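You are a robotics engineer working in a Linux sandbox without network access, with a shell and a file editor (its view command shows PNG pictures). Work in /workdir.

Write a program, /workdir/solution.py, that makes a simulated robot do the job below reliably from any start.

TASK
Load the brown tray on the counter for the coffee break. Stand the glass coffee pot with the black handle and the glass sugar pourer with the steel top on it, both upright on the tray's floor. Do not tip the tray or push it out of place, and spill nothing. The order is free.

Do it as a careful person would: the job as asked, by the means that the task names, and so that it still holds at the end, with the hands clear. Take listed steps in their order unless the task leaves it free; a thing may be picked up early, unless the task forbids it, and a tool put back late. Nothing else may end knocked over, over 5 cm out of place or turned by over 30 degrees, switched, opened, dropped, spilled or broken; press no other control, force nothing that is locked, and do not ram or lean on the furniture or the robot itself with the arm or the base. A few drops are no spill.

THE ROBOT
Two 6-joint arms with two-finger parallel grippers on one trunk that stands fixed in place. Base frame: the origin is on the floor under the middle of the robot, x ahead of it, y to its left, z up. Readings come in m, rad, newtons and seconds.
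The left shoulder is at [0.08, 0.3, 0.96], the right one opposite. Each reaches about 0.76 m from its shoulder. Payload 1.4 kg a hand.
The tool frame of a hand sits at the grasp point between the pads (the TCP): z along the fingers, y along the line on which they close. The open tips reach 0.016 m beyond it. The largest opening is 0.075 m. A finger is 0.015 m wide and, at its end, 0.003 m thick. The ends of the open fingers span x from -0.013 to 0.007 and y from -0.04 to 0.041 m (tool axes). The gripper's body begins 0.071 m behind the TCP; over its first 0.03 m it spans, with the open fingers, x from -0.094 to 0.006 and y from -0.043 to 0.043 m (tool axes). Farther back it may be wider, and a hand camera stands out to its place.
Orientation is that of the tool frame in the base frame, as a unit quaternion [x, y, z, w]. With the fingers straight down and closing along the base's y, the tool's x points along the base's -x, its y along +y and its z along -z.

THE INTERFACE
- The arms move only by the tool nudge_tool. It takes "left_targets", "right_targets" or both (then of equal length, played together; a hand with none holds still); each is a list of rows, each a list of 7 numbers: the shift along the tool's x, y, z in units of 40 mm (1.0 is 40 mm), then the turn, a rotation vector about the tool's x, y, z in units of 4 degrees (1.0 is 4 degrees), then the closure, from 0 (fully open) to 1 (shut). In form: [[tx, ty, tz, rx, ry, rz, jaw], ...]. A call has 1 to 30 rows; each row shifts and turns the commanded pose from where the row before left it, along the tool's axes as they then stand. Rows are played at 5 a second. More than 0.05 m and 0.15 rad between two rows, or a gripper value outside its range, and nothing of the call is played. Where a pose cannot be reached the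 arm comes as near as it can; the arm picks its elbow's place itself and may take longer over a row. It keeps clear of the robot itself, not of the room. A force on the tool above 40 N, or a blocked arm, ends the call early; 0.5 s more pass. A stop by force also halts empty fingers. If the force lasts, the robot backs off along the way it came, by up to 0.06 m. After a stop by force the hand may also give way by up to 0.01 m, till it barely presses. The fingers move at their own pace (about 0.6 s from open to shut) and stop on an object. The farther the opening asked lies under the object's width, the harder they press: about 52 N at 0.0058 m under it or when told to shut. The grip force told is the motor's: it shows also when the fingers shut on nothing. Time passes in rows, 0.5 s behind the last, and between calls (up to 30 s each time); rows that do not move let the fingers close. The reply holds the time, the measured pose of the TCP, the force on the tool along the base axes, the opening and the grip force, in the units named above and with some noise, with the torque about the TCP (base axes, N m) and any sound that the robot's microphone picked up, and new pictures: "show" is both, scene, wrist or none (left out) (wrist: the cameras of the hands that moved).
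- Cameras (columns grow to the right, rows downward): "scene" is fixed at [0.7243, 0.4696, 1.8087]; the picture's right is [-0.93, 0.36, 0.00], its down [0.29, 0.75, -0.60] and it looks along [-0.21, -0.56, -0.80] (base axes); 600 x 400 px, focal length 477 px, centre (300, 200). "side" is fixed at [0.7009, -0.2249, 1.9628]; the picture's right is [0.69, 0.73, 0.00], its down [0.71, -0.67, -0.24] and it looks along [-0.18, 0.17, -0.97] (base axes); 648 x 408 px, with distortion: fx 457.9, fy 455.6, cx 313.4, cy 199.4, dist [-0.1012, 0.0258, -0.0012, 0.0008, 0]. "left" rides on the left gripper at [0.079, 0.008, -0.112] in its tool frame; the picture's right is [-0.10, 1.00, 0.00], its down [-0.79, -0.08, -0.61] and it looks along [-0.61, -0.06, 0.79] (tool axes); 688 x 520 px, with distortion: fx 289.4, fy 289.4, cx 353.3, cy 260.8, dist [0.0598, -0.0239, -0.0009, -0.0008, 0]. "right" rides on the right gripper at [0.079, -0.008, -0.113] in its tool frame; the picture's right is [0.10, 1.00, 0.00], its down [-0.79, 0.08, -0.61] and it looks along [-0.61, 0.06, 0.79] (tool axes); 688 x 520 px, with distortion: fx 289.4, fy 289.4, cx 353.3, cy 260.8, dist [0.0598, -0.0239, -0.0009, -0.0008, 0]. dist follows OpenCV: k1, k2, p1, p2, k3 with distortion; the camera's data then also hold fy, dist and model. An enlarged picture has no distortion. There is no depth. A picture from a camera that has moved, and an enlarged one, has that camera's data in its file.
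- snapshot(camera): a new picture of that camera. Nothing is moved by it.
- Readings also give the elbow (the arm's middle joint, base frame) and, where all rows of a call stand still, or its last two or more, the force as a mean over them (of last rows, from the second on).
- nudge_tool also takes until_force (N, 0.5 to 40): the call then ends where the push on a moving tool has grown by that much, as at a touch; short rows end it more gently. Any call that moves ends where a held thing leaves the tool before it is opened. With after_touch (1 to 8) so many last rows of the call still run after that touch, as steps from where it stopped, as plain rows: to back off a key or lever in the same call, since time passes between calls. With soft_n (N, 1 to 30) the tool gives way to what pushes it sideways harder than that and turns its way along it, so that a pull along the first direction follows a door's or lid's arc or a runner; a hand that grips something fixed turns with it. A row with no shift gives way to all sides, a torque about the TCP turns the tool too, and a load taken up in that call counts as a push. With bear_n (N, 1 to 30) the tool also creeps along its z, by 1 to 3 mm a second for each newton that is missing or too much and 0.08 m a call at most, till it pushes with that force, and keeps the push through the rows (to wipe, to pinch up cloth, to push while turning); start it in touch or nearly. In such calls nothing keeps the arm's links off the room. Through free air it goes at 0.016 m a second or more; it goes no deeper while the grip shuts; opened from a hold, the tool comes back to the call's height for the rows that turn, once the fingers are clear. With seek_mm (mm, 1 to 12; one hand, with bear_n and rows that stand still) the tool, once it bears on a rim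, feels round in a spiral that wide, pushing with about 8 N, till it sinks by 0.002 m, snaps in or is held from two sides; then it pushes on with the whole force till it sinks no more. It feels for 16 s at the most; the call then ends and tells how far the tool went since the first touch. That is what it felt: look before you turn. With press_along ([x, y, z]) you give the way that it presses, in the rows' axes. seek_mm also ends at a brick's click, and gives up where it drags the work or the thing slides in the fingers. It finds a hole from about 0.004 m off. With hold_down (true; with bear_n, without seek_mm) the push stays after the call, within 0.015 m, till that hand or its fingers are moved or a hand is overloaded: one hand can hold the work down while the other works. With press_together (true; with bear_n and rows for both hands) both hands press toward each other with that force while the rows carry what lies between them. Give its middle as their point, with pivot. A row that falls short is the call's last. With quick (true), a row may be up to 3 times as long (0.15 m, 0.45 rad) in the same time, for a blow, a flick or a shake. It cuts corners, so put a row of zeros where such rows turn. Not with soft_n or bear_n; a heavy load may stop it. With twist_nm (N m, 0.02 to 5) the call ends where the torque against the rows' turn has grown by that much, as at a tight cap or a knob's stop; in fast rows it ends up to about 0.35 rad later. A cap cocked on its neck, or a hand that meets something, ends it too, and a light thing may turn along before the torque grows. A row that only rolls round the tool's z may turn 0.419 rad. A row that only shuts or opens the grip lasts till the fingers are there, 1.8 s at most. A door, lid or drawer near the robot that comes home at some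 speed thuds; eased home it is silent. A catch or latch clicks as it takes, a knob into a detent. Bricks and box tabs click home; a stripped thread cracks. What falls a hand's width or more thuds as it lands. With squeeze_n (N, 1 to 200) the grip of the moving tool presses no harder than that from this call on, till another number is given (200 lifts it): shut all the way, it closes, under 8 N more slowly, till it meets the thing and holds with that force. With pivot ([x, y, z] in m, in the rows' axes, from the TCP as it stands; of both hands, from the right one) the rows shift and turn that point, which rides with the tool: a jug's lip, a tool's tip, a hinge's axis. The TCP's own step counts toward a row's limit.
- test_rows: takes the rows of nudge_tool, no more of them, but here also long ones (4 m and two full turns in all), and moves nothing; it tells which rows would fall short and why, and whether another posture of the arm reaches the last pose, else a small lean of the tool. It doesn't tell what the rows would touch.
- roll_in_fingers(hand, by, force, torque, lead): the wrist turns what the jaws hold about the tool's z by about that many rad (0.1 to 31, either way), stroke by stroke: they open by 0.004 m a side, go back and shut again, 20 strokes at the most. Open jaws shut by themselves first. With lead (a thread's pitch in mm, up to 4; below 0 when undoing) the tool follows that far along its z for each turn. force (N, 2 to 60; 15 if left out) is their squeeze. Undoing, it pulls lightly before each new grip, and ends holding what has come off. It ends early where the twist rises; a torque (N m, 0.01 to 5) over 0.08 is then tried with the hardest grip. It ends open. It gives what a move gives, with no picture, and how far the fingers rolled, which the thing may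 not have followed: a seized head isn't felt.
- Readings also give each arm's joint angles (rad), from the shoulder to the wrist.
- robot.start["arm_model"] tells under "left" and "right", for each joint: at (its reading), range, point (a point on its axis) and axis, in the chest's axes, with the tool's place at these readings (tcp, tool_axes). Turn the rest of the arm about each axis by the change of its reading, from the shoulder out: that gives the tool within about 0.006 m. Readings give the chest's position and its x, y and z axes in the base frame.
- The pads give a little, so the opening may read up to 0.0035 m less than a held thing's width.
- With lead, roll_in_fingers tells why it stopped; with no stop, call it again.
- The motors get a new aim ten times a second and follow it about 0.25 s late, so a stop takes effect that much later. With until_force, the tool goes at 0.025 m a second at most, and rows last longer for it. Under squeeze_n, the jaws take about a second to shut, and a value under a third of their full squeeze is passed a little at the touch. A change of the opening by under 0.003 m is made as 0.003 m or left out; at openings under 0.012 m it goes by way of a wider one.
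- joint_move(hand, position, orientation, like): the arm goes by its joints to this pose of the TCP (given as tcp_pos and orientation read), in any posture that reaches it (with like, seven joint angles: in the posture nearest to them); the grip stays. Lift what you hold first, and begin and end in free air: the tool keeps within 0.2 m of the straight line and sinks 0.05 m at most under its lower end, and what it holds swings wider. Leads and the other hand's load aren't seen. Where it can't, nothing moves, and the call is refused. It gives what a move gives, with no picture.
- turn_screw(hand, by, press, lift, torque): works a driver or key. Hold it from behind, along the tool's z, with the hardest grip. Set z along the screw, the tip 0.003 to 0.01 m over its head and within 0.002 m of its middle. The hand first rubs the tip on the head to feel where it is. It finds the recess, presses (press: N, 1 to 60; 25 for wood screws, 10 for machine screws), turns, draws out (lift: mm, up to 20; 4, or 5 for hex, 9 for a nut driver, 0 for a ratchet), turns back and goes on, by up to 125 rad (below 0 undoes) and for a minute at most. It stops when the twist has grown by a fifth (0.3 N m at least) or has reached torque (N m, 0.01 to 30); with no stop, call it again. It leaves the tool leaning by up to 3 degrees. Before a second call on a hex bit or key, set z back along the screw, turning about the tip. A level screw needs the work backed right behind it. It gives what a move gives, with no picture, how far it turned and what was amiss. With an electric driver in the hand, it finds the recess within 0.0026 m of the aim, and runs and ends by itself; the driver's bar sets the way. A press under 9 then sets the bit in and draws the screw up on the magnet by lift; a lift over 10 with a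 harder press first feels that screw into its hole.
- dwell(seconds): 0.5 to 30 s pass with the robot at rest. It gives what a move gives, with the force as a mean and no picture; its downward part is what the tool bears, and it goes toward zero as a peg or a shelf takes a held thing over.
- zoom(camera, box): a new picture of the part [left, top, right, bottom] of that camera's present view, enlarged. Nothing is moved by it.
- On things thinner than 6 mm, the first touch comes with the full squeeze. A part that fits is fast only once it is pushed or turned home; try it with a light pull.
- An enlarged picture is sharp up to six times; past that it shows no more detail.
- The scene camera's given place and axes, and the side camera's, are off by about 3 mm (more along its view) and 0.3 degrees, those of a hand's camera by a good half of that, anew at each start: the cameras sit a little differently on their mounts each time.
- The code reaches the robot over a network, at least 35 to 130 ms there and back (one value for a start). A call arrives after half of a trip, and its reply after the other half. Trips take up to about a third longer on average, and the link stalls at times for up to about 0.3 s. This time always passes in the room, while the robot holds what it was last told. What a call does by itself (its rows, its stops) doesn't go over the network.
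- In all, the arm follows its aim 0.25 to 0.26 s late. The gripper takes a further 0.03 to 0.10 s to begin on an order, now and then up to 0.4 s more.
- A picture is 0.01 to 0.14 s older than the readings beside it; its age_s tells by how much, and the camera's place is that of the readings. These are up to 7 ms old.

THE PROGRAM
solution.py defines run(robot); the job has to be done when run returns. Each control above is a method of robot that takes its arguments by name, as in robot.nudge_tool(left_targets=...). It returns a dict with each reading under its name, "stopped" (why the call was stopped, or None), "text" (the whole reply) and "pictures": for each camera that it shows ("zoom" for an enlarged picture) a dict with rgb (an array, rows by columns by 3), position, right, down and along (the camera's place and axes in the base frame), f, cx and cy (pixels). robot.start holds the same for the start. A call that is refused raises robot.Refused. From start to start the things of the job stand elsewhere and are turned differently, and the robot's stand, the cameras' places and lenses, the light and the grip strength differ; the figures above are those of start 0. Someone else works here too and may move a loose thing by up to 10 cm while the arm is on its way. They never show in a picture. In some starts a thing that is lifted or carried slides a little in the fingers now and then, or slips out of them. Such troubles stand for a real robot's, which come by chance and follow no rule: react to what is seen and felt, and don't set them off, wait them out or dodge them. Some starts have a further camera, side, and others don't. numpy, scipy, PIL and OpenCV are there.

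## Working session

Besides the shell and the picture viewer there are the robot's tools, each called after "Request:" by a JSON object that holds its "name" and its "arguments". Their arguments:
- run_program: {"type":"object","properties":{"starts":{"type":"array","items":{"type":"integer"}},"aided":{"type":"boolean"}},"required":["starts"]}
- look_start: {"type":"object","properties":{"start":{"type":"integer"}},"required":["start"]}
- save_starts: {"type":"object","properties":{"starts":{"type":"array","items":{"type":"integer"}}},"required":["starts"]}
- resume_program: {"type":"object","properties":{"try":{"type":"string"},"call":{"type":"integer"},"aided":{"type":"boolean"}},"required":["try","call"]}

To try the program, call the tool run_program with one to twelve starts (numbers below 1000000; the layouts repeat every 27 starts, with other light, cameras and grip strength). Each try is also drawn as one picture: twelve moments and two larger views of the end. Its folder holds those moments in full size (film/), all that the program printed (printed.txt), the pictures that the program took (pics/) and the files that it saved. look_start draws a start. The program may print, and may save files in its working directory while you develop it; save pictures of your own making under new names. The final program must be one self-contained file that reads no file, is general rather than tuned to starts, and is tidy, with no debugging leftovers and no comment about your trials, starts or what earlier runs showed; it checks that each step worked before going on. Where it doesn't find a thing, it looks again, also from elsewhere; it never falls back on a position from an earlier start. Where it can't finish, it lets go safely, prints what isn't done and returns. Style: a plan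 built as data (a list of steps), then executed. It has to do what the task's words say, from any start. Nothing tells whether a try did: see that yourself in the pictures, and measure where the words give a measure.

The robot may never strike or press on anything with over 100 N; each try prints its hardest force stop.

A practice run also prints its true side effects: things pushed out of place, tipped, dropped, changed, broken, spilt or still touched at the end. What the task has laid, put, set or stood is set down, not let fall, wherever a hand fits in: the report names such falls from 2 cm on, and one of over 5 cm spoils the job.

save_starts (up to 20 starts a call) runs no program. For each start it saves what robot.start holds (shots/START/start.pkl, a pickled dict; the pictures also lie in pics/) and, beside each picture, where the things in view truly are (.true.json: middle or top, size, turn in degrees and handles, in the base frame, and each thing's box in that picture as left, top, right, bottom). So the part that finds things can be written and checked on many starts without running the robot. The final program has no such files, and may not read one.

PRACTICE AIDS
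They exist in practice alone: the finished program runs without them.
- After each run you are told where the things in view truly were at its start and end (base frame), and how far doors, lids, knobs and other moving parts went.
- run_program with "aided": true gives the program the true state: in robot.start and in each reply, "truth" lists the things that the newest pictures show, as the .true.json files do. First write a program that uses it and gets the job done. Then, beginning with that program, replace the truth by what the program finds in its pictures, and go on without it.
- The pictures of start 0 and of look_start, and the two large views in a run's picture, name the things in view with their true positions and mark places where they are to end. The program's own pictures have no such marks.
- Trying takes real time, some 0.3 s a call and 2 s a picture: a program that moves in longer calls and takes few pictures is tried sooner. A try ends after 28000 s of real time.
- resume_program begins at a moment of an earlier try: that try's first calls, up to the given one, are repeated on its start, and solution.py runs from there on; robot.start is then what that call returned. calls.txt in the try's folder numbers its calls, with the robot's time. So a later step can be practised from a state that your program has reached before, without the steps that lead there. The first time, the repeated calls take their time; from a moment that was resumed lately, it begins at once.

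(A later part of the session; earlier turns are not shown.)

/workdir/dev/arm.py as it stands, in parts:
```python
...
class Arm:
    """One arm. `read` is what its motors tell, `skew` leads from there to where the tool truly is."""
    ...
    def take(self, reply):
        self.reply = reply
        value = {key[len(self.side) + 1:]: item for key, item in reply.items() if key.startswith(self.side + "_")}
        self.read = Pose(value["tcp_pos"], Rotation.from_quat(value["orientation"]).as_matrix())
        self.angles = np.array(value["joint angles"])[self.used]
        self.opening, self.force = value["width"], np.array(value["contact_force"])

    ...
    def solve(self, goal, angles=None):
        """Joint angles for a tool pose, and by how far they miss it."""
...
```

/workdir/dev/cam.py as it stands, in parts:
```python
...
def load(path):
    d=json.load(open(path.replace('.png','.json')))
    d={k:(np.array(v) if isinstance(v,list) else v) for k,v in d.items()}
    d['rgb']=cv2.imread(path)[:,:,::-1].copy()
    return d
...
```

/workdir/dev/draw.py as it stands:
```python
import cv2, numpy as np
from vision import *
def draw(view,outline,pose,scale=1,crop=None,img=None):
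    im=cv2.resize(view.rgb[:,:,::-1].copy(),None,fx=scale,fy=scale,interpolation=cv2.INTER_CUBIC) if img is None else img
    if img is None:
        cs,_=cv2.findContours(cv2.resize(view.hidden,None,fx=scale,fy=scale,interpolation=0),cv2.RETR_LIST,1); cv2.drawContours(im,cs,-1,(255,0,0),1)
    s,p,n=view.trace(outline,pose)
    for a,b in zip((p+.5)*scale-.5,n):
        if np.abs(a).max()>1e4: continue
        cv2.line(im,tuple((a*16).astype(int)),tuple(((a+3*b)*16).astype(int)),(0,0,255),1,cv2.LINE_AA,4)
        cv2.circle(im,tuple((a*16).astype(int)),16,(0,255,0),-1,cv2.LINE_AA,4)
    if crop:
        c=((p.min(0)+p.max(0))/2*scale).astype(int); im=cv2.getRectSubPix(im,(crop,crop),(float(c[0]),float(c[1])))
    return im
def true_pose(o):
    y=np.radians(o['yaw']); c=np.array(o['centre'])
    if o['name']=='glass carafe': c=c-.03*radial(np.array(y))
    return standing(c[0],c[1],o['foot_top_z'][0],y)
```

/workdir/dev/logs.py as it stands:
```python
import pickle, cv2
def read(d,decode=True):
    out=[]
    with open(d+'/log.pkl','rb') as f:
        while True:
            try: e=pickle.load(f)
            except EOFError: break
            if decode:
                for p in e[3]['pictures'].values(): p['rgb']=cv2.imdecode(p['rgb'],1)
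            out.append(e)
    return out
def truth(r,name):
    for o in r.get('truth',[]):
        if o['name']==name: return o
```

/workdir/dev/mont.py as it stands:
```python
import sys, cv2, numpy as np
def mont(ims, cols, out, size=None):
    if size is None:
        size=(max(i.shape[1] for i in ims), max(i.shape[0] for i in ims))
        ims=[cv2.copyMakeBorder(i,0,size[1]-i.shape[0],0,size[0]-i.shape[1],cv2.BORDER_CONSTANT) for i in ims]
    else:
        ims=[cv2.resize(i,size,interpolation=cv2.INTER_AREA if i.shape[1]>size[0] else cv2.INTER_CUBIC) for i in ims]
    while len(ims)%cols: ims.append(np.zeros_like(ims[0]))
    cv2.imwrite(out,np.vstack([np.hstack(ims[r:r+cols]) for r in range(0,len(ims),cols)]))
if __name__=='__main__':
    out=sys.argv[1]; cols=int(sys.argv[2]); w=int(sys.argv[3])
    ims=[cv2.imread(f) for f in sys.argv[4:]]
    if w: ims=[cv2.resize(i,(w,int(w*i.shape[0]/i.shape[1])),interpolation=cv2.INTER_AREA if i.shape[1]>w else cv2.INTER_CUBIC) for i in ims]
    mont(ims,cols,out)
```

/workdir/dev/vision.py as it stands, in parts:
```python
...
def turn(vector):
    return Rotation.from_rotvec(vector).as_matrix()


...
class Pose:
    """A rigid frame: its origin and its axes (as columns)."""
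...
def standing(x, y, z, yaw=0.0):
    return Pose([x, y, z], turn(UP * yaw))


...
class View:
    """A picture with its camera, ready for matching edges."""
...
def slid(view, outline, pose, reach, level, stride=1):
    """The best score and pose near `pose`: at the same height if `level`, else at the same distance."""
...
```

```bash
cd /workdir/dev; cat > /tmp/lay.py <<'E'
import json,pickle,numpy as np,glob
for s in range(27):
    T={}
    for f in glob.glob(f'/workdir/shots/{s}/**/*.true.json',recursive=True):
        j=json.load(open(f)); j=j if isinstance(j,list) else j.get('things',j.get('truth'))
        for o in j: T[o['name']]=o
    st=pickle.load(open(f'/workdir/shots/{s}/start.pkl','rb'))
    g=lambda n:(T[n]['centre'][:2],T[n]['yaw']) if n in T else None
    print(s,g('glass carafe'),g('fruit tray'),g('sugar pourer'),np.round(st['pictures']['scene']['position'],2),np.round(st['pictures']['side']['position'],2))
E
python3 /tmp/lay.py; ls /workdir/shots/0 /workdir/shots/0/pics; cat t2.py t3.py
```

```text
0 ([0.652, 0.14], 180.0) ([0.683, -0.11], 106.0) ([0.647, -0.36], 160.0) [0.72 0.47 1.81] [ 0.7  -0.22  1.96]
1 ([0.602, 0.19], 180.0) ([0.622, -0.036], -20.0) ([0.717, -0.29], -114.0) [ 0.53 -0.53  1.77] [0.4  0.17 1.9 ]
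2 ([0.602, 0.14], 180.0) ([0.61, -0.072], -173.0) ([0.662, -0.303], -25.0) [0.4  0.52 1.73] [ 0.28 -0.1   1.89]
3 ([0.602, 0.19], 180.0) ([0.64, -0.03], -90.0) ([0.689, -0.225], -28.0) [0.67 0.57 1.68] [ 0.24 -0.02  1.87]
4 ([0.602, 0.14], 180.0) ([0.649, -0.212], 0.0) ([0.666, -0.397], -177.0) [0.53 0.5  1.77] [ 0.5  -0.15  1.97]
5 ([0.602, 0.14], 180.0) ([0.616, -0.094], -7.0) ([0.564, -0.356], -140.0) [0.48 0.63 1.62] [ 0.78 -0.17  1.9 ]
6 ([0.602, 0.19], 180.0) ([0.662, -0.014], -89.0) ([0.614, -0.352], -18.0) [ 0.54 -0.59  1.78] [ 0.23 -0.04  1.9 ]
7 ([0.602, 0.24], 180.0) ([0.624, 0.041], 176.0) ([0.584, -0.148], -95.0) [0.3  0.52 1.69] [ 0.33 -0.26  1.85]
8 ([0.602, 0.24], 180.0) ([0.638, -0.02], -171.0) ([0.605, -0.234], 123.0) [0.54 0.69 1.58] [ 0.28 -0.11  1.87]
9 ([0.602, 0.24], 180.0) ([0.638, 0.003], 179.0) ([0.626, -0.193], -99.0) [0.61 0.54 1.73] [ 0.25 -0.04  1.87]
10 ([0.602, 0.19], 180.0) ([0.611, -0.092], 4.0) ([0.567, -0.274], -53.0) [ 0.61 -0.54  1.76] [0.45 0.15 1.93]
11 ([0.602, 0.19], 180.0) ([0.633, -0.01], -179.0) ([0.632, -0.193], -173.0) [0.19 0.35 1.76] [ 0.62 -0.25  1.88]
12 ([0.602, 0.24], 180.0) ([0.627, 0.006], 5.0) ([0.606, -0.224], -76.0) [0.86 0.54 1.65] [0.3  0.19 1.86]
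13 ([0.602, 0.19], 180.0) ([0.626, -0.051], -169.0) ([0.567, -0.355], 3.0) [0.51 0.57 1.7 ] [ 0.71 -0.03  1.94]
14 ([0.602, 0.24], 180.0) ([0.603, 0.021], 94.0) ([0.584, -0.167], -85.0) [0.65 0.46 1.76] [ 0.35 -0.09  1.89]
15 ([0.652, 0.19], 180.0) ([0.67, -0.069], 93.0) ([0.615, -0.258], 104.0) [0.23 0.64 2.04] [ 0.55 -0.14  1.92]
16 ([0.602, 0.19], 180.0) ([0.637, -0.015], 179.0) ([0.572, -0.378], 9.0) [0.59 0.56 1.71] [ 0.54 -0.37  1.9 ]
17 ([0.602, 0.19], 180.0) ([0.659, -0.019], -86.0) ([0.641, -0.334], 62.0) [0.45 0.93 1.83] [ 0.56 -0.18  1.95]
18 ([0.602, 0.19], 180.0) ([0.625, -0.069], 93.0) ([0.577, -0.375], -80.0) [0.48 0.69 1.55] [ 0.35 -0.06  1.95]
19 ([0.602, 0.24], 180.0) ([0.633, -0.004], -67.0) ([0.607, -0.203], 168.0) [0.26 0.86 1.86] [0.54 0.21 1.9 ]
20 ([0.602, 0.19], 180.0) ([0.64, -0.03], -90.0) ([0.691, -0.257], -179.0) [ 0.63 -0.5   1.75] [0.64 0.29 1.86]
21 ([0.602, 0.14], 180.0) ([0.616, -0.071], -172.0) ([0.599, -0.361], -63.0) [0.38 0.46 1.78] [ 0.49 -0.15  1.96]
22 ([0.602, 0.19], 180.0) ([0.618, -0.022], -166.0) ([0.6, -0.345], -49.0) [0.23 0.43 1.75] [ 0.42 -0.24  1.93]
23 ([0.602, 0.14], 180.0) ([0.651, -0.059], 176.0) ([0.619, -0.408], -143.0) [0.38 0.61 1.65] [ 0.65 -0.02  1.98]
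24 ([0.602, 0.14], 180.0) ([0.636, -0.054], -11.0) ([0.654, -0.382], -1.0) [0.27 0.45 1.76] [ 0.65 -0.07  1.97]
25 ([0.602, 0.14], 180.0) ([0.643, -0.07], -76.0) ([0.729, -0.294], -7.0) [0.28 0.52 1.69] [ 0.35 -0.19  1.9 ]
26 ([0.602, 0.19], 180.0) ([0.632, -0.039], 6.0) ([0.691, -0.26], -40.0) [0.5  0.51 1.75] [ 0.42 -0.17  1.9 ]
/workdir/shots/0:
pics
start.pkl

/workdir/shots/0/pics:
000_left.json
000_left.png
000_left.true.json
000_right.json
000_right.png
000_right.true.json
000_scene.json
000_scene.png
000_scene.true.json
000_side.json
000_side.png
000_side.true.json
import sys,glob,time; sys.path.insert(0,'dev')
from draw import *; from mont import mont; from logs import *
np.set_printoptions(precision=1,suppress=True,linewidth=200)
name=sys.argv[1]; side='left' if 'carafe' in name else 'right'
out={'glass carafe':pot_outline,'sugar pourer':pourer_outline}[name]
ims=[]
for d in sorted(glob.glob('runs/007_start*')):
    for tag,fn,kw,r in read(d):
        if tag==name and fn=='nudge_tool':
            o=truth(r,name); v=View(r['pictures'][side],1.2); t=true_pose(o)
            tool=Pose(r[side+'_tcp_pos'],Rotation.from_quat(r[side+'_orientation']).as_matrix())
            hide_gripper(v,tool,r[side+'_width']); t0=time.time()
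            f=match_close(v,out,t,([-5,-2.5,0,2.5,5],[-4,0,4],[-4,-2,0,2,4] if side=='left' else [0],[-.008,.008]),.04)
            if side=='right': f.pose=Pose(f.pose.at,f.pose.axes)
            true_tool=t@f.pose.inverse()@tool
            print(d[9:],'q %.2f share %.2f'%(f.quality,f.share),'tool err',true_tool.offset(tool)*[1e3,1e3,1e3,57,57,57],'spread',f.spread*[1e3,1e3,1e3,57,57,57],'%.1fs'%(time.time()-t0))
            ims.append(draw(v,out,f.pose,1.5)[:600,230:830])
mont(ims[:12],4,'view/%s.png'%side,(450,450))
import sys,glob,time; sys.path.insert(0,'dev')
from draw import *; from mont import mont; from logs import *
np.set_printoptions(precision=1,suppress=True,linewidth=200)
name='sugar pourer'; side='right'; out=pourer_outline
ims=[]
for d in sorted(glob.glob('runs/007_start*')):
    for tag,fn,kw,r in read(d):
        if tag==name and fn=='nudge_tool': last=r
        if tag==name and (fn=='nudge_tool' or kw.get('camera')=='right'):
            o=truth(last,name); z=fn=='zoom'; v=View(r['pictures']['zoom' if z else side],1.8 if z else 1.2); t=true_pose(o)
            tool=Pose(last[side+'_tcp_pos'],Rotation.from_quat(last[side+'_orientation']).as_matrix())
            hide_gripper(v,tool,last[side+'_width']); t0=time.time()
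            f=match_close(v,out,t,([-5,-2.5,0,2.5,5],[-4,0,4],[0],[-.018,-.012,-.006,0,.006,.012,.018]),.04)
            true_tool=t@f.pose.inverse()@tool
            print(d[9:],'q %.2f'%f.quality,'tool err',true_tool.offset(tool)*[1e3,1e3,1e3,57,57,57])
            if z:
                e=f.pose.inverse().place(v.camera.at); u=unit(np.cross(UP,e)); fw=unit(e*[1,1,0])
                U,W=np.meshgrid(np.arange(-45,45,.25),np.arange(150,-20,-.25))
                m=v.project(f.pose.place(1e-3*(U[...,None]*u+W[...,None]*UP))).astype(np.float32)
                im=cv2.remap(v.rgb[:,:,::-1].copy(),m[...,0],m[...,1],cv2.INTER_CUBIC)
                s=out(e)[:,0]; k=(e@fw)/((e-s)@fw); q=e+(s-e)*k[:,None]
                for a,b in zip(q@u,q[:,2]): cv2.circle(im,(int(a*4e3+180),int(600-b*4e3)),1,(0,255,0),-1)
                ims.append(im)
mont(ims[:5],5,'view/right.png')
```

```bash
cd /workdir/dev; cat > find.py <<'E'


COUNTER = 0.91
WORK_AREA = ((0.53, 0.83), (-0.55, 0.45))


def sweep(view, outline, yaws, tile):
    """The likeliest places of a thing on the counter, best first."""
    grid = (np.arange(low + tile / 2, high + tile / 2, tile) for low, high in WORK_AREA)
    found = [slid(view, outline, standing(x, y, COUNTER, yaw), 0.7 * tile, True) for x, y, yaw in itertools.product(*grid, yaws)]
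    places = []
    for score, pose in sorted(found, key=lambda item: -item[0]):
        if all(np.linalg.norm(pose.at - other.at) > 0.025 for _, other in places):
            places.append((score, pose))
    return places
E
cat > t4.py <<'E'
import sys,glob,time,pickle,json; sys.path.insert(0,'/workdir/dev')
from draw import *; from mont import mont; from logs import *
exec(open('/workdir/dev/find.py').read())
np.set_printoptions(precision=2,suppress=True,linewidth=200)
def cases():
    for s in range(int(sys.argv[2]),int(sys.argv[3])):
        st=pickle.load(open(f'/workdir/shots/{s}/start.pkl','rb')); T={}
        for f in glob.glob(f'/workdir/shots/{s}/pics/*.true.json'):
            j=json.load(open(f)); j=j if isinstance(j,list) else j.get('things',j.get('truth'))
            for o in j: T[o['name']]=o
        for c in ('scene','side'): yield f'{s} {c}',st['pictures'][c],T
name=sys.argv[1]
out,yaws,tile={'pot':(collar_outline,[0],.075),'pourer':(pourer_outline,[0],.075),'tray':(tray_outline,np.radians(np.arange(0,180,6)),.15)}[name]
full={'pot':'glass carafe','pourer':'sugar pourer','tray':'fruit tray'}[name]
for label,p,T in cases():
    v=View(p,1.2 if name=='tray' else 0.8); t=true_pose(T[full]); t0=time.time()
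    c=sweep(v,out,yaws,tile)[:30]
    d=[np.linalg.norm(x.at-t.at) for _,x in c]; k=[i for i,e in enumerate(d) if e<.025]
    print(label,'rank',k[0] if k else None,'score %.2f err %.0f'%(c[k[0]][0],d[k[0]]*1e3) if k else '','others %.2f'%max(s for (s,_),e in zip(c,d) if e>.025),'%.1fs'%(time.time()-t0),end=' | ' if 'scene' in label else '\n')
E
(python3 t4.py pot 0 27 > /tmp/a.txt; python3 t4.py pourer 0 27 > /tmp/b.txt) & python3 t4.py tray 0 27 > /tmp/c.txt; wait; cat /tmp/a.txt /tmp/b.txt /tmp/c.txt
```

```text
0 scene rank 0 score 0.51 err 1 others 0.17 0.6s | 0 side rank 0 score 0.56 err 5 others 0.19 0.6s
1 scene rank 0 score 0.43 err 9 others 0.20 0.5s | 1 side rank 0 score 0.54 err 4 others 0.19 0.6s
2 scene rank 0 score 0.41 err 9 others 0.19 0.6s | 2 side rank 0 score 0.53 err 7 others 0.20 0.6s
3 scene rank 0 score 0.36 err 10 others 0.18 0.6s | 3 side rank 0 score 0.50 err 2 others 0.16 0.6s
4 scene rank 0 score 0.51 err 2 others 0.22 0.5s | 4 side rank 0 score 0.56 err 4 others 0.18 0.6s
5 scene rank 0 score 0.36 err 11 others 0.21 0.6s | 5 side rank 0 score 0.56 err 6 others 0.15 0.6s
6 scene rank 0 score 0.40 err 13 others 0.25 0.5s | 6 side rank 0 score 0.52 err 6 others 0.17 0.6s
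7 scene rank 0 score 0.46 err 6 others 0.20 0.6s | 7 side rank 0 score 0.50 err 5 others 0.22 0.6s
8 scene rank 0 score 0.47 err 6 others 0.21 0.6s | 8 side rank 0 score 0.52 err 3 others 0.22 0.6s
9 scene rank 0 score 0.53 err 5 others 0.19 0.6s | 9 side rank 0 score 0.50 err 8 others 0.21 0.6s
10 scene rank 0 score 0.41 err 5 others 0.18 0.5s | 10 side rank 0 score 0.64 err 6 others 0.17 0.6s
11 scene rank 0 score 0.43 err 6 others 0.19 0.6s | 11 side rank 0 score 0.53 err 5 others 0.18 0.6s
12 scene rank 0 score 0.48 err 6 others 0.16 0.5s | 12 side rank 0 score 0.48 err 0 others 0.18 0.6s
13 scene rank 0 score 0.36 err 12 others 0.23 0.6s | 13 side rank 0 score 0.61 err 1 others 0.16 0.6s
14 scene rank 0 score 0.51 err 2 others 0.16 0.5s | 14 side rank 0 score 0.52 err 6 others 0.22 0.6s
15 scene rank 0 score 0.58 err 3 others 0.18 0.5s | 15 side rank 0 score 0.54 err 3 others 0.14 0.6s
16 scene rank 0 score 0.39 err 10 others 0.21 0.5s | 16 side rank 0 score 0.51 err 5 others 0.22 0.6s
17 scene rank 0 score 0.47 err 8 others 0.24 0.5s | 17 side rank 0 score 0.56 err 3 others 0.19 0.6s
18 scene rank 0 score 0.34 err 7 others 0.23 0.6s | 18 side rank 0 score 0.53 err 6 others 0.18 0.6s
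19 scene rank 0 score 0.52 err 3 others 0.19 0.5s | 19 side rank 0 score 0.62 err 5 others 0.16 0.6s
20 scene rank 0 score 0.46 err 8 others 0.19 0.5s | 20 side rank 0 score 0.68 err 3 others 0.19 0.6s
21 scene rank 0 score 0.44 err 4 others 0.20 0.5s | 21 side rank 0 score 0.54 err 6 others 0.18 0.6s
22 scene rank 0 score 0.47 err 14 others 0.20 0.5s | 22 side rank 0 score 0.56 err 2 others 0.19 0.6s
23 scene rank 0 score 0.47 err 6 others 0.21 0.6s | 23 side rank 0 score 0.65 err 3 others 0.18 0.6s
24 scene rank 0 score 0.51 err 6 others 0.18 0.5s | 24 side rank 0 score 0.63 err 5 others 0.19 0.6s
25 scene rank 0 score 0.52 err 9 others 0.23 0.5s | 25 side rank 0 score 0.50 err 3 others 0.20 0.6s
26 scene rank 0 score 0.42 err 6 others 0.20 0.5s | 26 side rank 0 score 0.52 err 6 others 0.18 0.6s
0 scene rank 0 score 0.35 err 5 others 0.18 1.5s | 0 side rank 0 score 0.36 err 1 others 0.24 1.6s
1 scene rank 0 score 0.34 err 6 others 0.26 1.4s | 1 side rank 0 score 0.37 err 3 others 0.26 1.6s
2 scene rank 0 score 0.37 err 6 others 0.28 1.5s | 2 side rank 0 score 0.33 err 3 others 0.20 1.6s
3 scene rank 0 score 0.36 err 6 others 0.22 1.5s | 3 side rank 0 score 0.30 err 1 others 0.20 1.6s
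4 scene rank 0 score 0.37 err 10 others 0.28 1.5s | 4 side rank 0 score 0.28 err 3 others 0.23 1.6s
5 scene rank 0 score 0.31 err 9 others 0.30 1.5s | 5 side rank 0 score 0.39 err 2 others 0.25 1.6s
6 scene rank 0 score 0.29 err 6 others 0.24 1.4s | 6 side rank 0 score 0.26 err 4 others 0.23 1.5s
7 scene rank 0 score 0.39 err 8 others 0.28 1.4s | 7 side rank 0 score 0.33 err 3 others 0.26 1.5s
8 scene rank 0 score 0.35 err 13 others 0.30 1.5s | 8 side rank 0 score 0.30 err 1 others 0.22 1.5s
9 scene rank 0 score 0.37 err 9 others 0.22 1.4s | 9 side rank 0 score 0.29 err 4 others 0.20 1.5s
10 scene rank 0 score 0.28 err 3 others 0.26 1.5s | 10 side rank 0 score 0.32 err 3 others 0.25 1.5s
11 scene rank 0 score 0.39 err 6 others 0.24 1.5s | 11 side rank 0 score 0.42 err 5 others 0.24 1.5s
12 scene rank 0 score 0.35 err 5 others 0.22 1.3s | 12 side rank 0 score 0.36 err 2 others 0.23 1.5s
13 scene rank 0 score 0.39 err 12 others 0.28 1.4s | 13 side rank 0 score 0.40 err 3 others 0.28 1.6s
14 scene rank 0 score 0.38 err 6 others 0.22 1.4s | 14 side rank 1 score 0.23 err 14 others 0.23 1.5s
15 scene rank 0 score 0.43 err 7 others 0.27 1.4s | 15 side rank 0 score 0.32 err 2 others 0.26 1.5s
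16 scene rank 0 score 0.35 err 10 others 0.27 1.4s | 16 side rank 0 score 0.35 err 5 others 0.26 1.6s
17 scene rank 0 score 0.31 err 3 others 0.29 1.4s | 17 side rank 0 score 0.35 err 3 others 0.31 1.6s
18 scene rank 0 score 0.31 err 4 others 0.26 1.5s | 18 side rank 0 score 0.34 err 3 others 0.23 1.6s
19 scene rank 0 score 0.38 err 5 others 0.29 1.4s | 19 side rank 0 score 0.31 err 4 others 0.26 1.5s
20 scene rank 0 score 0.27 err 5 others 0.25 1.4s | 20 side rank 0 score 0.37 err 3 others 0.29 1.5s
21 scene rank 0 score 0.36 err 1 others 0.28 1.5s | 21 side rank 0 score 0.33 err 1 others 0.25 1.6s
22 scene rank 0 score 0.31 err 11 others 0.29 1.4s | 22 side rank 0 score 0.32 err 2 others 0.26 1.5s
23 scene rank 1 score 0.30 err 2 others 0.30 1.5s | 23 side rank 0 score 0.36 err 3 others 0.28 1.6s
24 scene rank 0 score 0.34 err 6 others 0.32 1.4s | 24 side rank 0 score 0.35 err 2 others 0.27 1.6s
25 scene rank 0 score 0.35 err 9 others 0.30 1.4s | 25 side rank 0 score 0.27 err 5 others 0.25 1.6s
26 scene rank 0 score 0.41 err 9 others 0.26 1.5s | 26 side rank 0 score 0.28 err 2 others 0.24 1.6s
0 scene rank 0 score 0.55 err 4 others 0.29 2.3s | 0 side rank 0 score 0.60 err 5 others 0.51 1.9s
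1 scene rank 0 score 0.58 err 9 others 0.46 2.1s | 1 side rank 0 score 0.55 err 11 others 0.32 1.7s
2 scene rank 0 score 0.46 err 10 others 0.25 2.5s | 2 side rank 0 score 0.59 err 2 others 0.37 2.3s
3 scene rank 0 score 0.53 err 3 others 0.37 2.7s | 3 side rank 0 score 0.58 err 13 others 0.35 2.3s
4 scene rank 0 score 0.52 err 13 others 0.36 2.2s | 4 side rank 0 score 0.57 err 9 others 0.30 1.9s
5 scene rank 0 score 0.46 err 13 others 0.41 2.8s | 5 side rank 0 score 0.56 err 3 others 0.45 2.4s
6 scene rank 0 score 0.64 err 9 others 0.54 1.8s | 6 side rank 0 score 0.59 err 1 others 0.37 2.1s
7 scene rank 0 score 0.51 err 4 others 0.36 1.8s | 7 side rank 0 score 0.55 err 6 others 0.34 2.1s
8 scene rank 0 score 0.46 err 7 others 0.38 2.7s | 8 side rank 0 score 0.53 err 10 others 0.35 2.1s
9 scene rank 0 score 0.53 err 5 others 0.40 2.2s | 9 side rank 0 score 0.55 err 7 others 0.35 2.2s
10 scene rank 0 score 0.44 err 11 others 0.39 2.2s | 10 side rank 0 score 0.61 err 4 others 0.33 1.7s
11 scene rank 0 score 0.50 err 5 others 0.36 2.3s | 11 side rank 0 score 0.53 err 4 others 0.50 2.1s
12 scene rank 0 score 0.49 err 4 others 0.31 2.2s | 12 side rank 0 score 0.55 err 6 others 0.31 1.7s
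13 scene rank 0 score 0.46 err 22 others 0.41 2.1s | 13 side rank 0 score 0.57 err 6 others 0.32 1.9s
14 scene rank 0 score 0.46 err 3 others 0.29 1.8s | 14 side rank 0 score 0.56 err 1 others 0.33 1.7s
15 scene rank 0 score 0.54 err 8 others 0.33 1.6s | 15 side rank 0 score 0.54 err 1 others 0.42 1.8s
16 scene rank 0 score 0.54 err 8 others 0.39 1.9s | 16 side rank 0 score 0.58 err 3 others 0.42 1.5s
17 scene rank 0 score 0.62 err 3 others 0.36 1.7s | 17 side rank 0 score 0.62 err 4 others 0.49 1.6s
18 scene rank 0 score 0.48 err 14 others 0.31 2.9s | 18 side rank 0 score 0.49 err 4 others 0.34 2.1s
19 scene rank 0 score 0.58 err 7 others 0.39 1.8s | 19 side rank 0 score 0.59 err 4 others 0.29 1.8s
20 scene rank 0 score 0.59 err 4 others 0.49 2.3s | 20 side rank 0 score 0.58 err 4 others 0.32 1.9s
21 scene rank 0 score 0.42 err 13 others 0.28 2.2s | 21 side rank 0 score 0.57 err 4 others 0.29 1.6s
22 scene rank 0 score 0.57 err 18 others 0.39 1.5s | 22 side rank 0 score 0.52 err 2 others 0.35 1.6s
23 scene rank 0 score 0.47 err 5 others 0.33 2.5s | 23 side rank 0 score 0.52 err 5 others 0.32 1.8s
24 scene rank 0 score 0.49 err 11 others 0.30 1.4s | 24 side rank 0 score 0.59 err 7 others 0.33 2.2s
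25 scene rank 0 score 0.55 err 7 others 0.31 1.6s | 25 side rank 0 score 0.54 err 11 others 0.33 2.3s
26 scene rank 0 score 0.51 err 10 others 0.31 2.3s | 26 side rank 0 score 0.57 err 11 others 0.33 2.1s
```

```bash
cd /workdir; cat > /tmp/v.py <<'E'
import sys; sys.path.insert(0,'/workdir/dev')
import logs, cv2, numpy as np
from mont import mont
ims=[]
for s in (0,7):
    L=logs.read(f'/workdir/runs/007_start{s}')
    z=[e for e in L if e[0]=='sugar pourer' and e[3]['pictures']]
    print([(e[1],e[2].get('camera'),list(e[3]['pictures'])) for e in z])
    zz=[e for e in z if e[1]=='zoom' and e[2]['camera']=='right']
    ims.append(zz[-1][3]['pictures']['zoom']['rgb'][::-1,::-1,::-1])
mont(ims,2,'view/p.png')
E
python3 /tmp/v.py
```

```text
[('zoom', 'scene', ['zoom']), ('zoom', 'side', ['zoom']), ('nudge_tool', None, ['right']), ('nudge_tool', None, ['right']), ('zoom', 'right', ['zoom'])]
[('zoom', 'scene', ['zoom']), ('zoom', 'side', ['zoom']), ('nudge_tool', None, ['right']), ('nudge_tool', None, ['right']), ('zoom', 'right', ['zoom'])]
```

View /workdir/view/p.png

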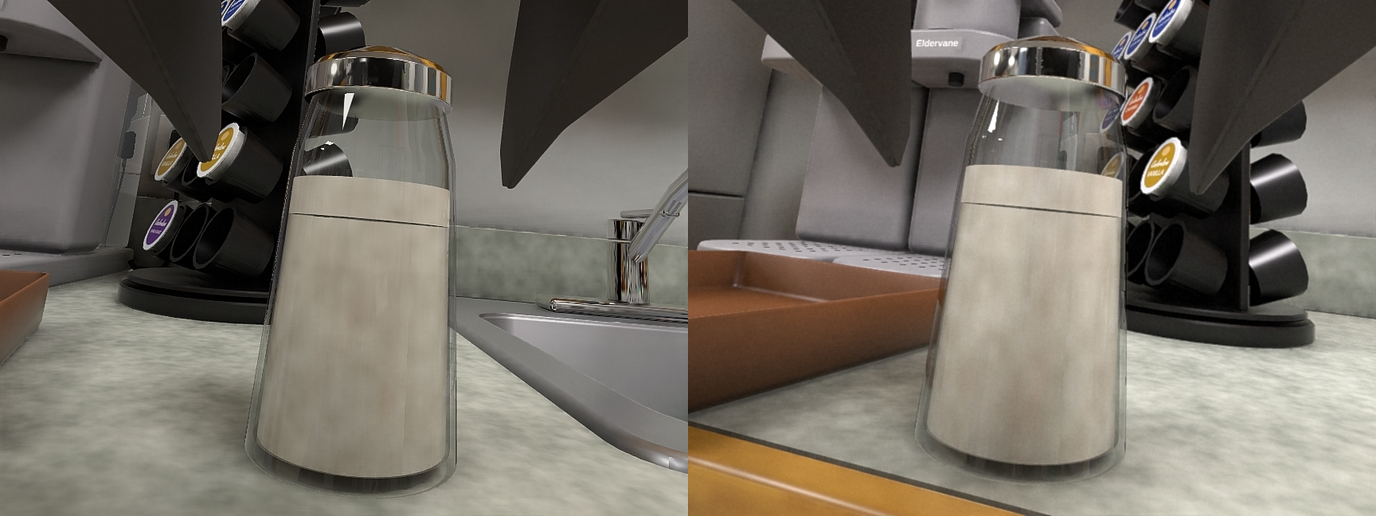

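```bash
cd /workdir; cat > dev/fric.py <<'E'
import sys,glob; sys.path.insert(0,'/workdir/dev')
import logs
exec(open('/workdir/dev/vision.py').read()); exec(open('/workdir/dev/arm.py').read())
np.set_printoptions(precision=2,suppress=True,linewidth=200)
class R: pass
for d in sys.argv[1:]:
    L=logs.read(d,False); r=R(); r.start=L[0][3]
    for side in ('left','right'):
        a=Arm(r,side); aim=a.read; q0=a.solve(a.read)[0]; rec=[]; fk=[]
        for tag,name,kw,rep in L[1:]:
            if name!='nudge_tool' or side+'_targets' not in kw: continue
            if rep['stopped']: break
            path=[]
            for row in kw[side+'_targets']:
                row=np.array(row); aim=aim@Pose(row[:3]*.04,turn(np.radians(row[3:6]*4))); path.append(aim)
            a.take(rep); q=a.solve(a.read)[0]; qa=a.solve(aim)[0]; fk.append(np.degrees(q-a.angles))
            qp=a.solve(path[max(0,len(path)-5)])[0] if len(path)>5 else q0
            if a.opening>.07: rec.append((np.degrees(qa-qp),np.degrees(q-qa)))
            q0=q
        if not rec: continue
        m,e=np.array(rec).transpose(1,0,2)
        up=[np.mean(e[m[:,j]>.8,j]) if (m[:,j]>.8).any() else np.nan for j in range(6)]
        dn=[np.mean(e[m[:,j]<-.8,j]) if (m[:,j]<-.8).any() else np.nan for j in range(6)]
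        print(d[5:],side[0],len(rec),'up',np.array(up),'dn',np.array(dn),'fk sd',np.std(fk,0))
E
python3 dev/fric.py runs/007_start* runs/008_start7 2>/dev/null
```

```text
007_start0 l 4 up [-0.26 -0.39 -0.53 -0.49 -0.34 -0.34] dn [0.2  0.47 0.52 0.43 0.21 0.48] fk sd [0.04 0.01 0.04 0.08 0.03 0.04]
007_start0 r 4 up [  nan -0.73 -0.74 -0.06  0.04   nan] dn [0.2  0.7  0.36 0.76  nan  nan] fk sd [0.04 0.05 0.07 0.07 0.06 0.04]
007_start1 l 4 up [ 0.09 -0.41 -0.39 -0.7  -0.08 -0.28] dn [0.36 0.19 0.87 0.49 0.62 0.24] fk sd [0.06 0.04 0.05 0.05 0.08 0.04]
007_start1 r 4 up [  nan -0.49 -0.26 -0.24   nan   nan] dn [ nan 0.14 0.41 0.16  nan  nan] fk sd [0.04 0.   0.03 0.11 0.04 0.06]
007_start15 l 4 up [-0.22 -0.55 -0.37 -0.24 -0.22 -0.2 ] dn [0.37 0.38 0.4  0.6  0.43 0.38] fk sd [0.05 0.03 0.05 0.04 0.11 0.04]
007_start15 r 4 up [-0.22 -0.68 -0.52 -0.19   nan   nan] dn [ nan 0.43 0.45 0.62  nan  nan] fk sd [0.02 0.03 0.06 0.03 0.1  0.02]
007_start19 l 4 up [-0.21 -0.24 -0.67 -0.15 -0.12 -0.22] dn [0.38 0.43 0.32 0.78 0.39  nan] fk sd [0.04 0.07 0.06 0.05 0.04 0.05]
007_start19 r 4 up [-0.15 -0.48 -0.45 -0.29   nan   nan] dn [ nan 0.2  0.55 0.69 0.34  nan] fk sd [0.02 0.01 0.04 0.1  0.09 0.06]
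007_start24 l 4 up [ 0.2  -0.55 -0.16 -1.15  0.16 -0.08] dn [0.53 0.16 0.79 0.44 0.65 0.24] fk sd [0.06 0.05 0.03 0.03 0.08 0.04]
007_start24 r 4 up [  nan -0.77 -0.72 -0.12 -0.2    nan] dn [0.19 0.34 0.62 0.72  nan  nan] fk sd [0.03 0.04 0.04 0.05 0.08 0.06]
007_start28 l 4 up [-0.14 -0.76 -0.58 -0.67 -0.53 -0.11] dn [0.23 0.17 0.84 0.98 0.18 0.47] fk sd [0.04 0.02 0.04 0.03 0.05 0.04]
007_start28 r 4 up [  nan -0.79 -0.47 -0.41   nan   nan] dn [ nan 0.43 0.6  0.2   nan  nan] fk sd [0.03 0.06 0.08 0.04 0.03 0.06]
007_start4 l 4 up [-0.27 -0.28 -0.56 -0.14 -0.21 -0.09] dn [0.24 0.48 0.14 0.5  0.38 0.12] fk sd [0.01 0.04 0.03 0.08 0.05 0.04]
007_start4 r 4 up [  nan -0.74 -0.54 -0.23 -0.07   nan] dn [0.51 0.45 0.27 0.77  nan  nan] fk sd [0.1  0.04 0.03 0.06 0.1  0.07]
007_start7 l 4 up [-0.05 -0.58 -0.68 -0.59 -0.25 -0.28] dn [ 0.27  0.18  1.08 -0.02  0.18   nan] fk sd [0.06 0.03 0.08 0.05 0.06 0.06]
007_start7 r 4 up [-0.23 -0.9  -0.46 -0.37   nan   nan] dn [ nan 0.44 0.96 0.33 0.27 0.41] fk sd [0.03 0.03 0.06 0.12 0.05 0.02]
008_start7 l 8 up [-0.1  -0.42 -0.35   nan -0.17 -0.44] dn [0.25 0.13 0.67 0.39 0.32  nan] fk sd [0.05 0.06 0.05 0.08 0.09 0.03]
```

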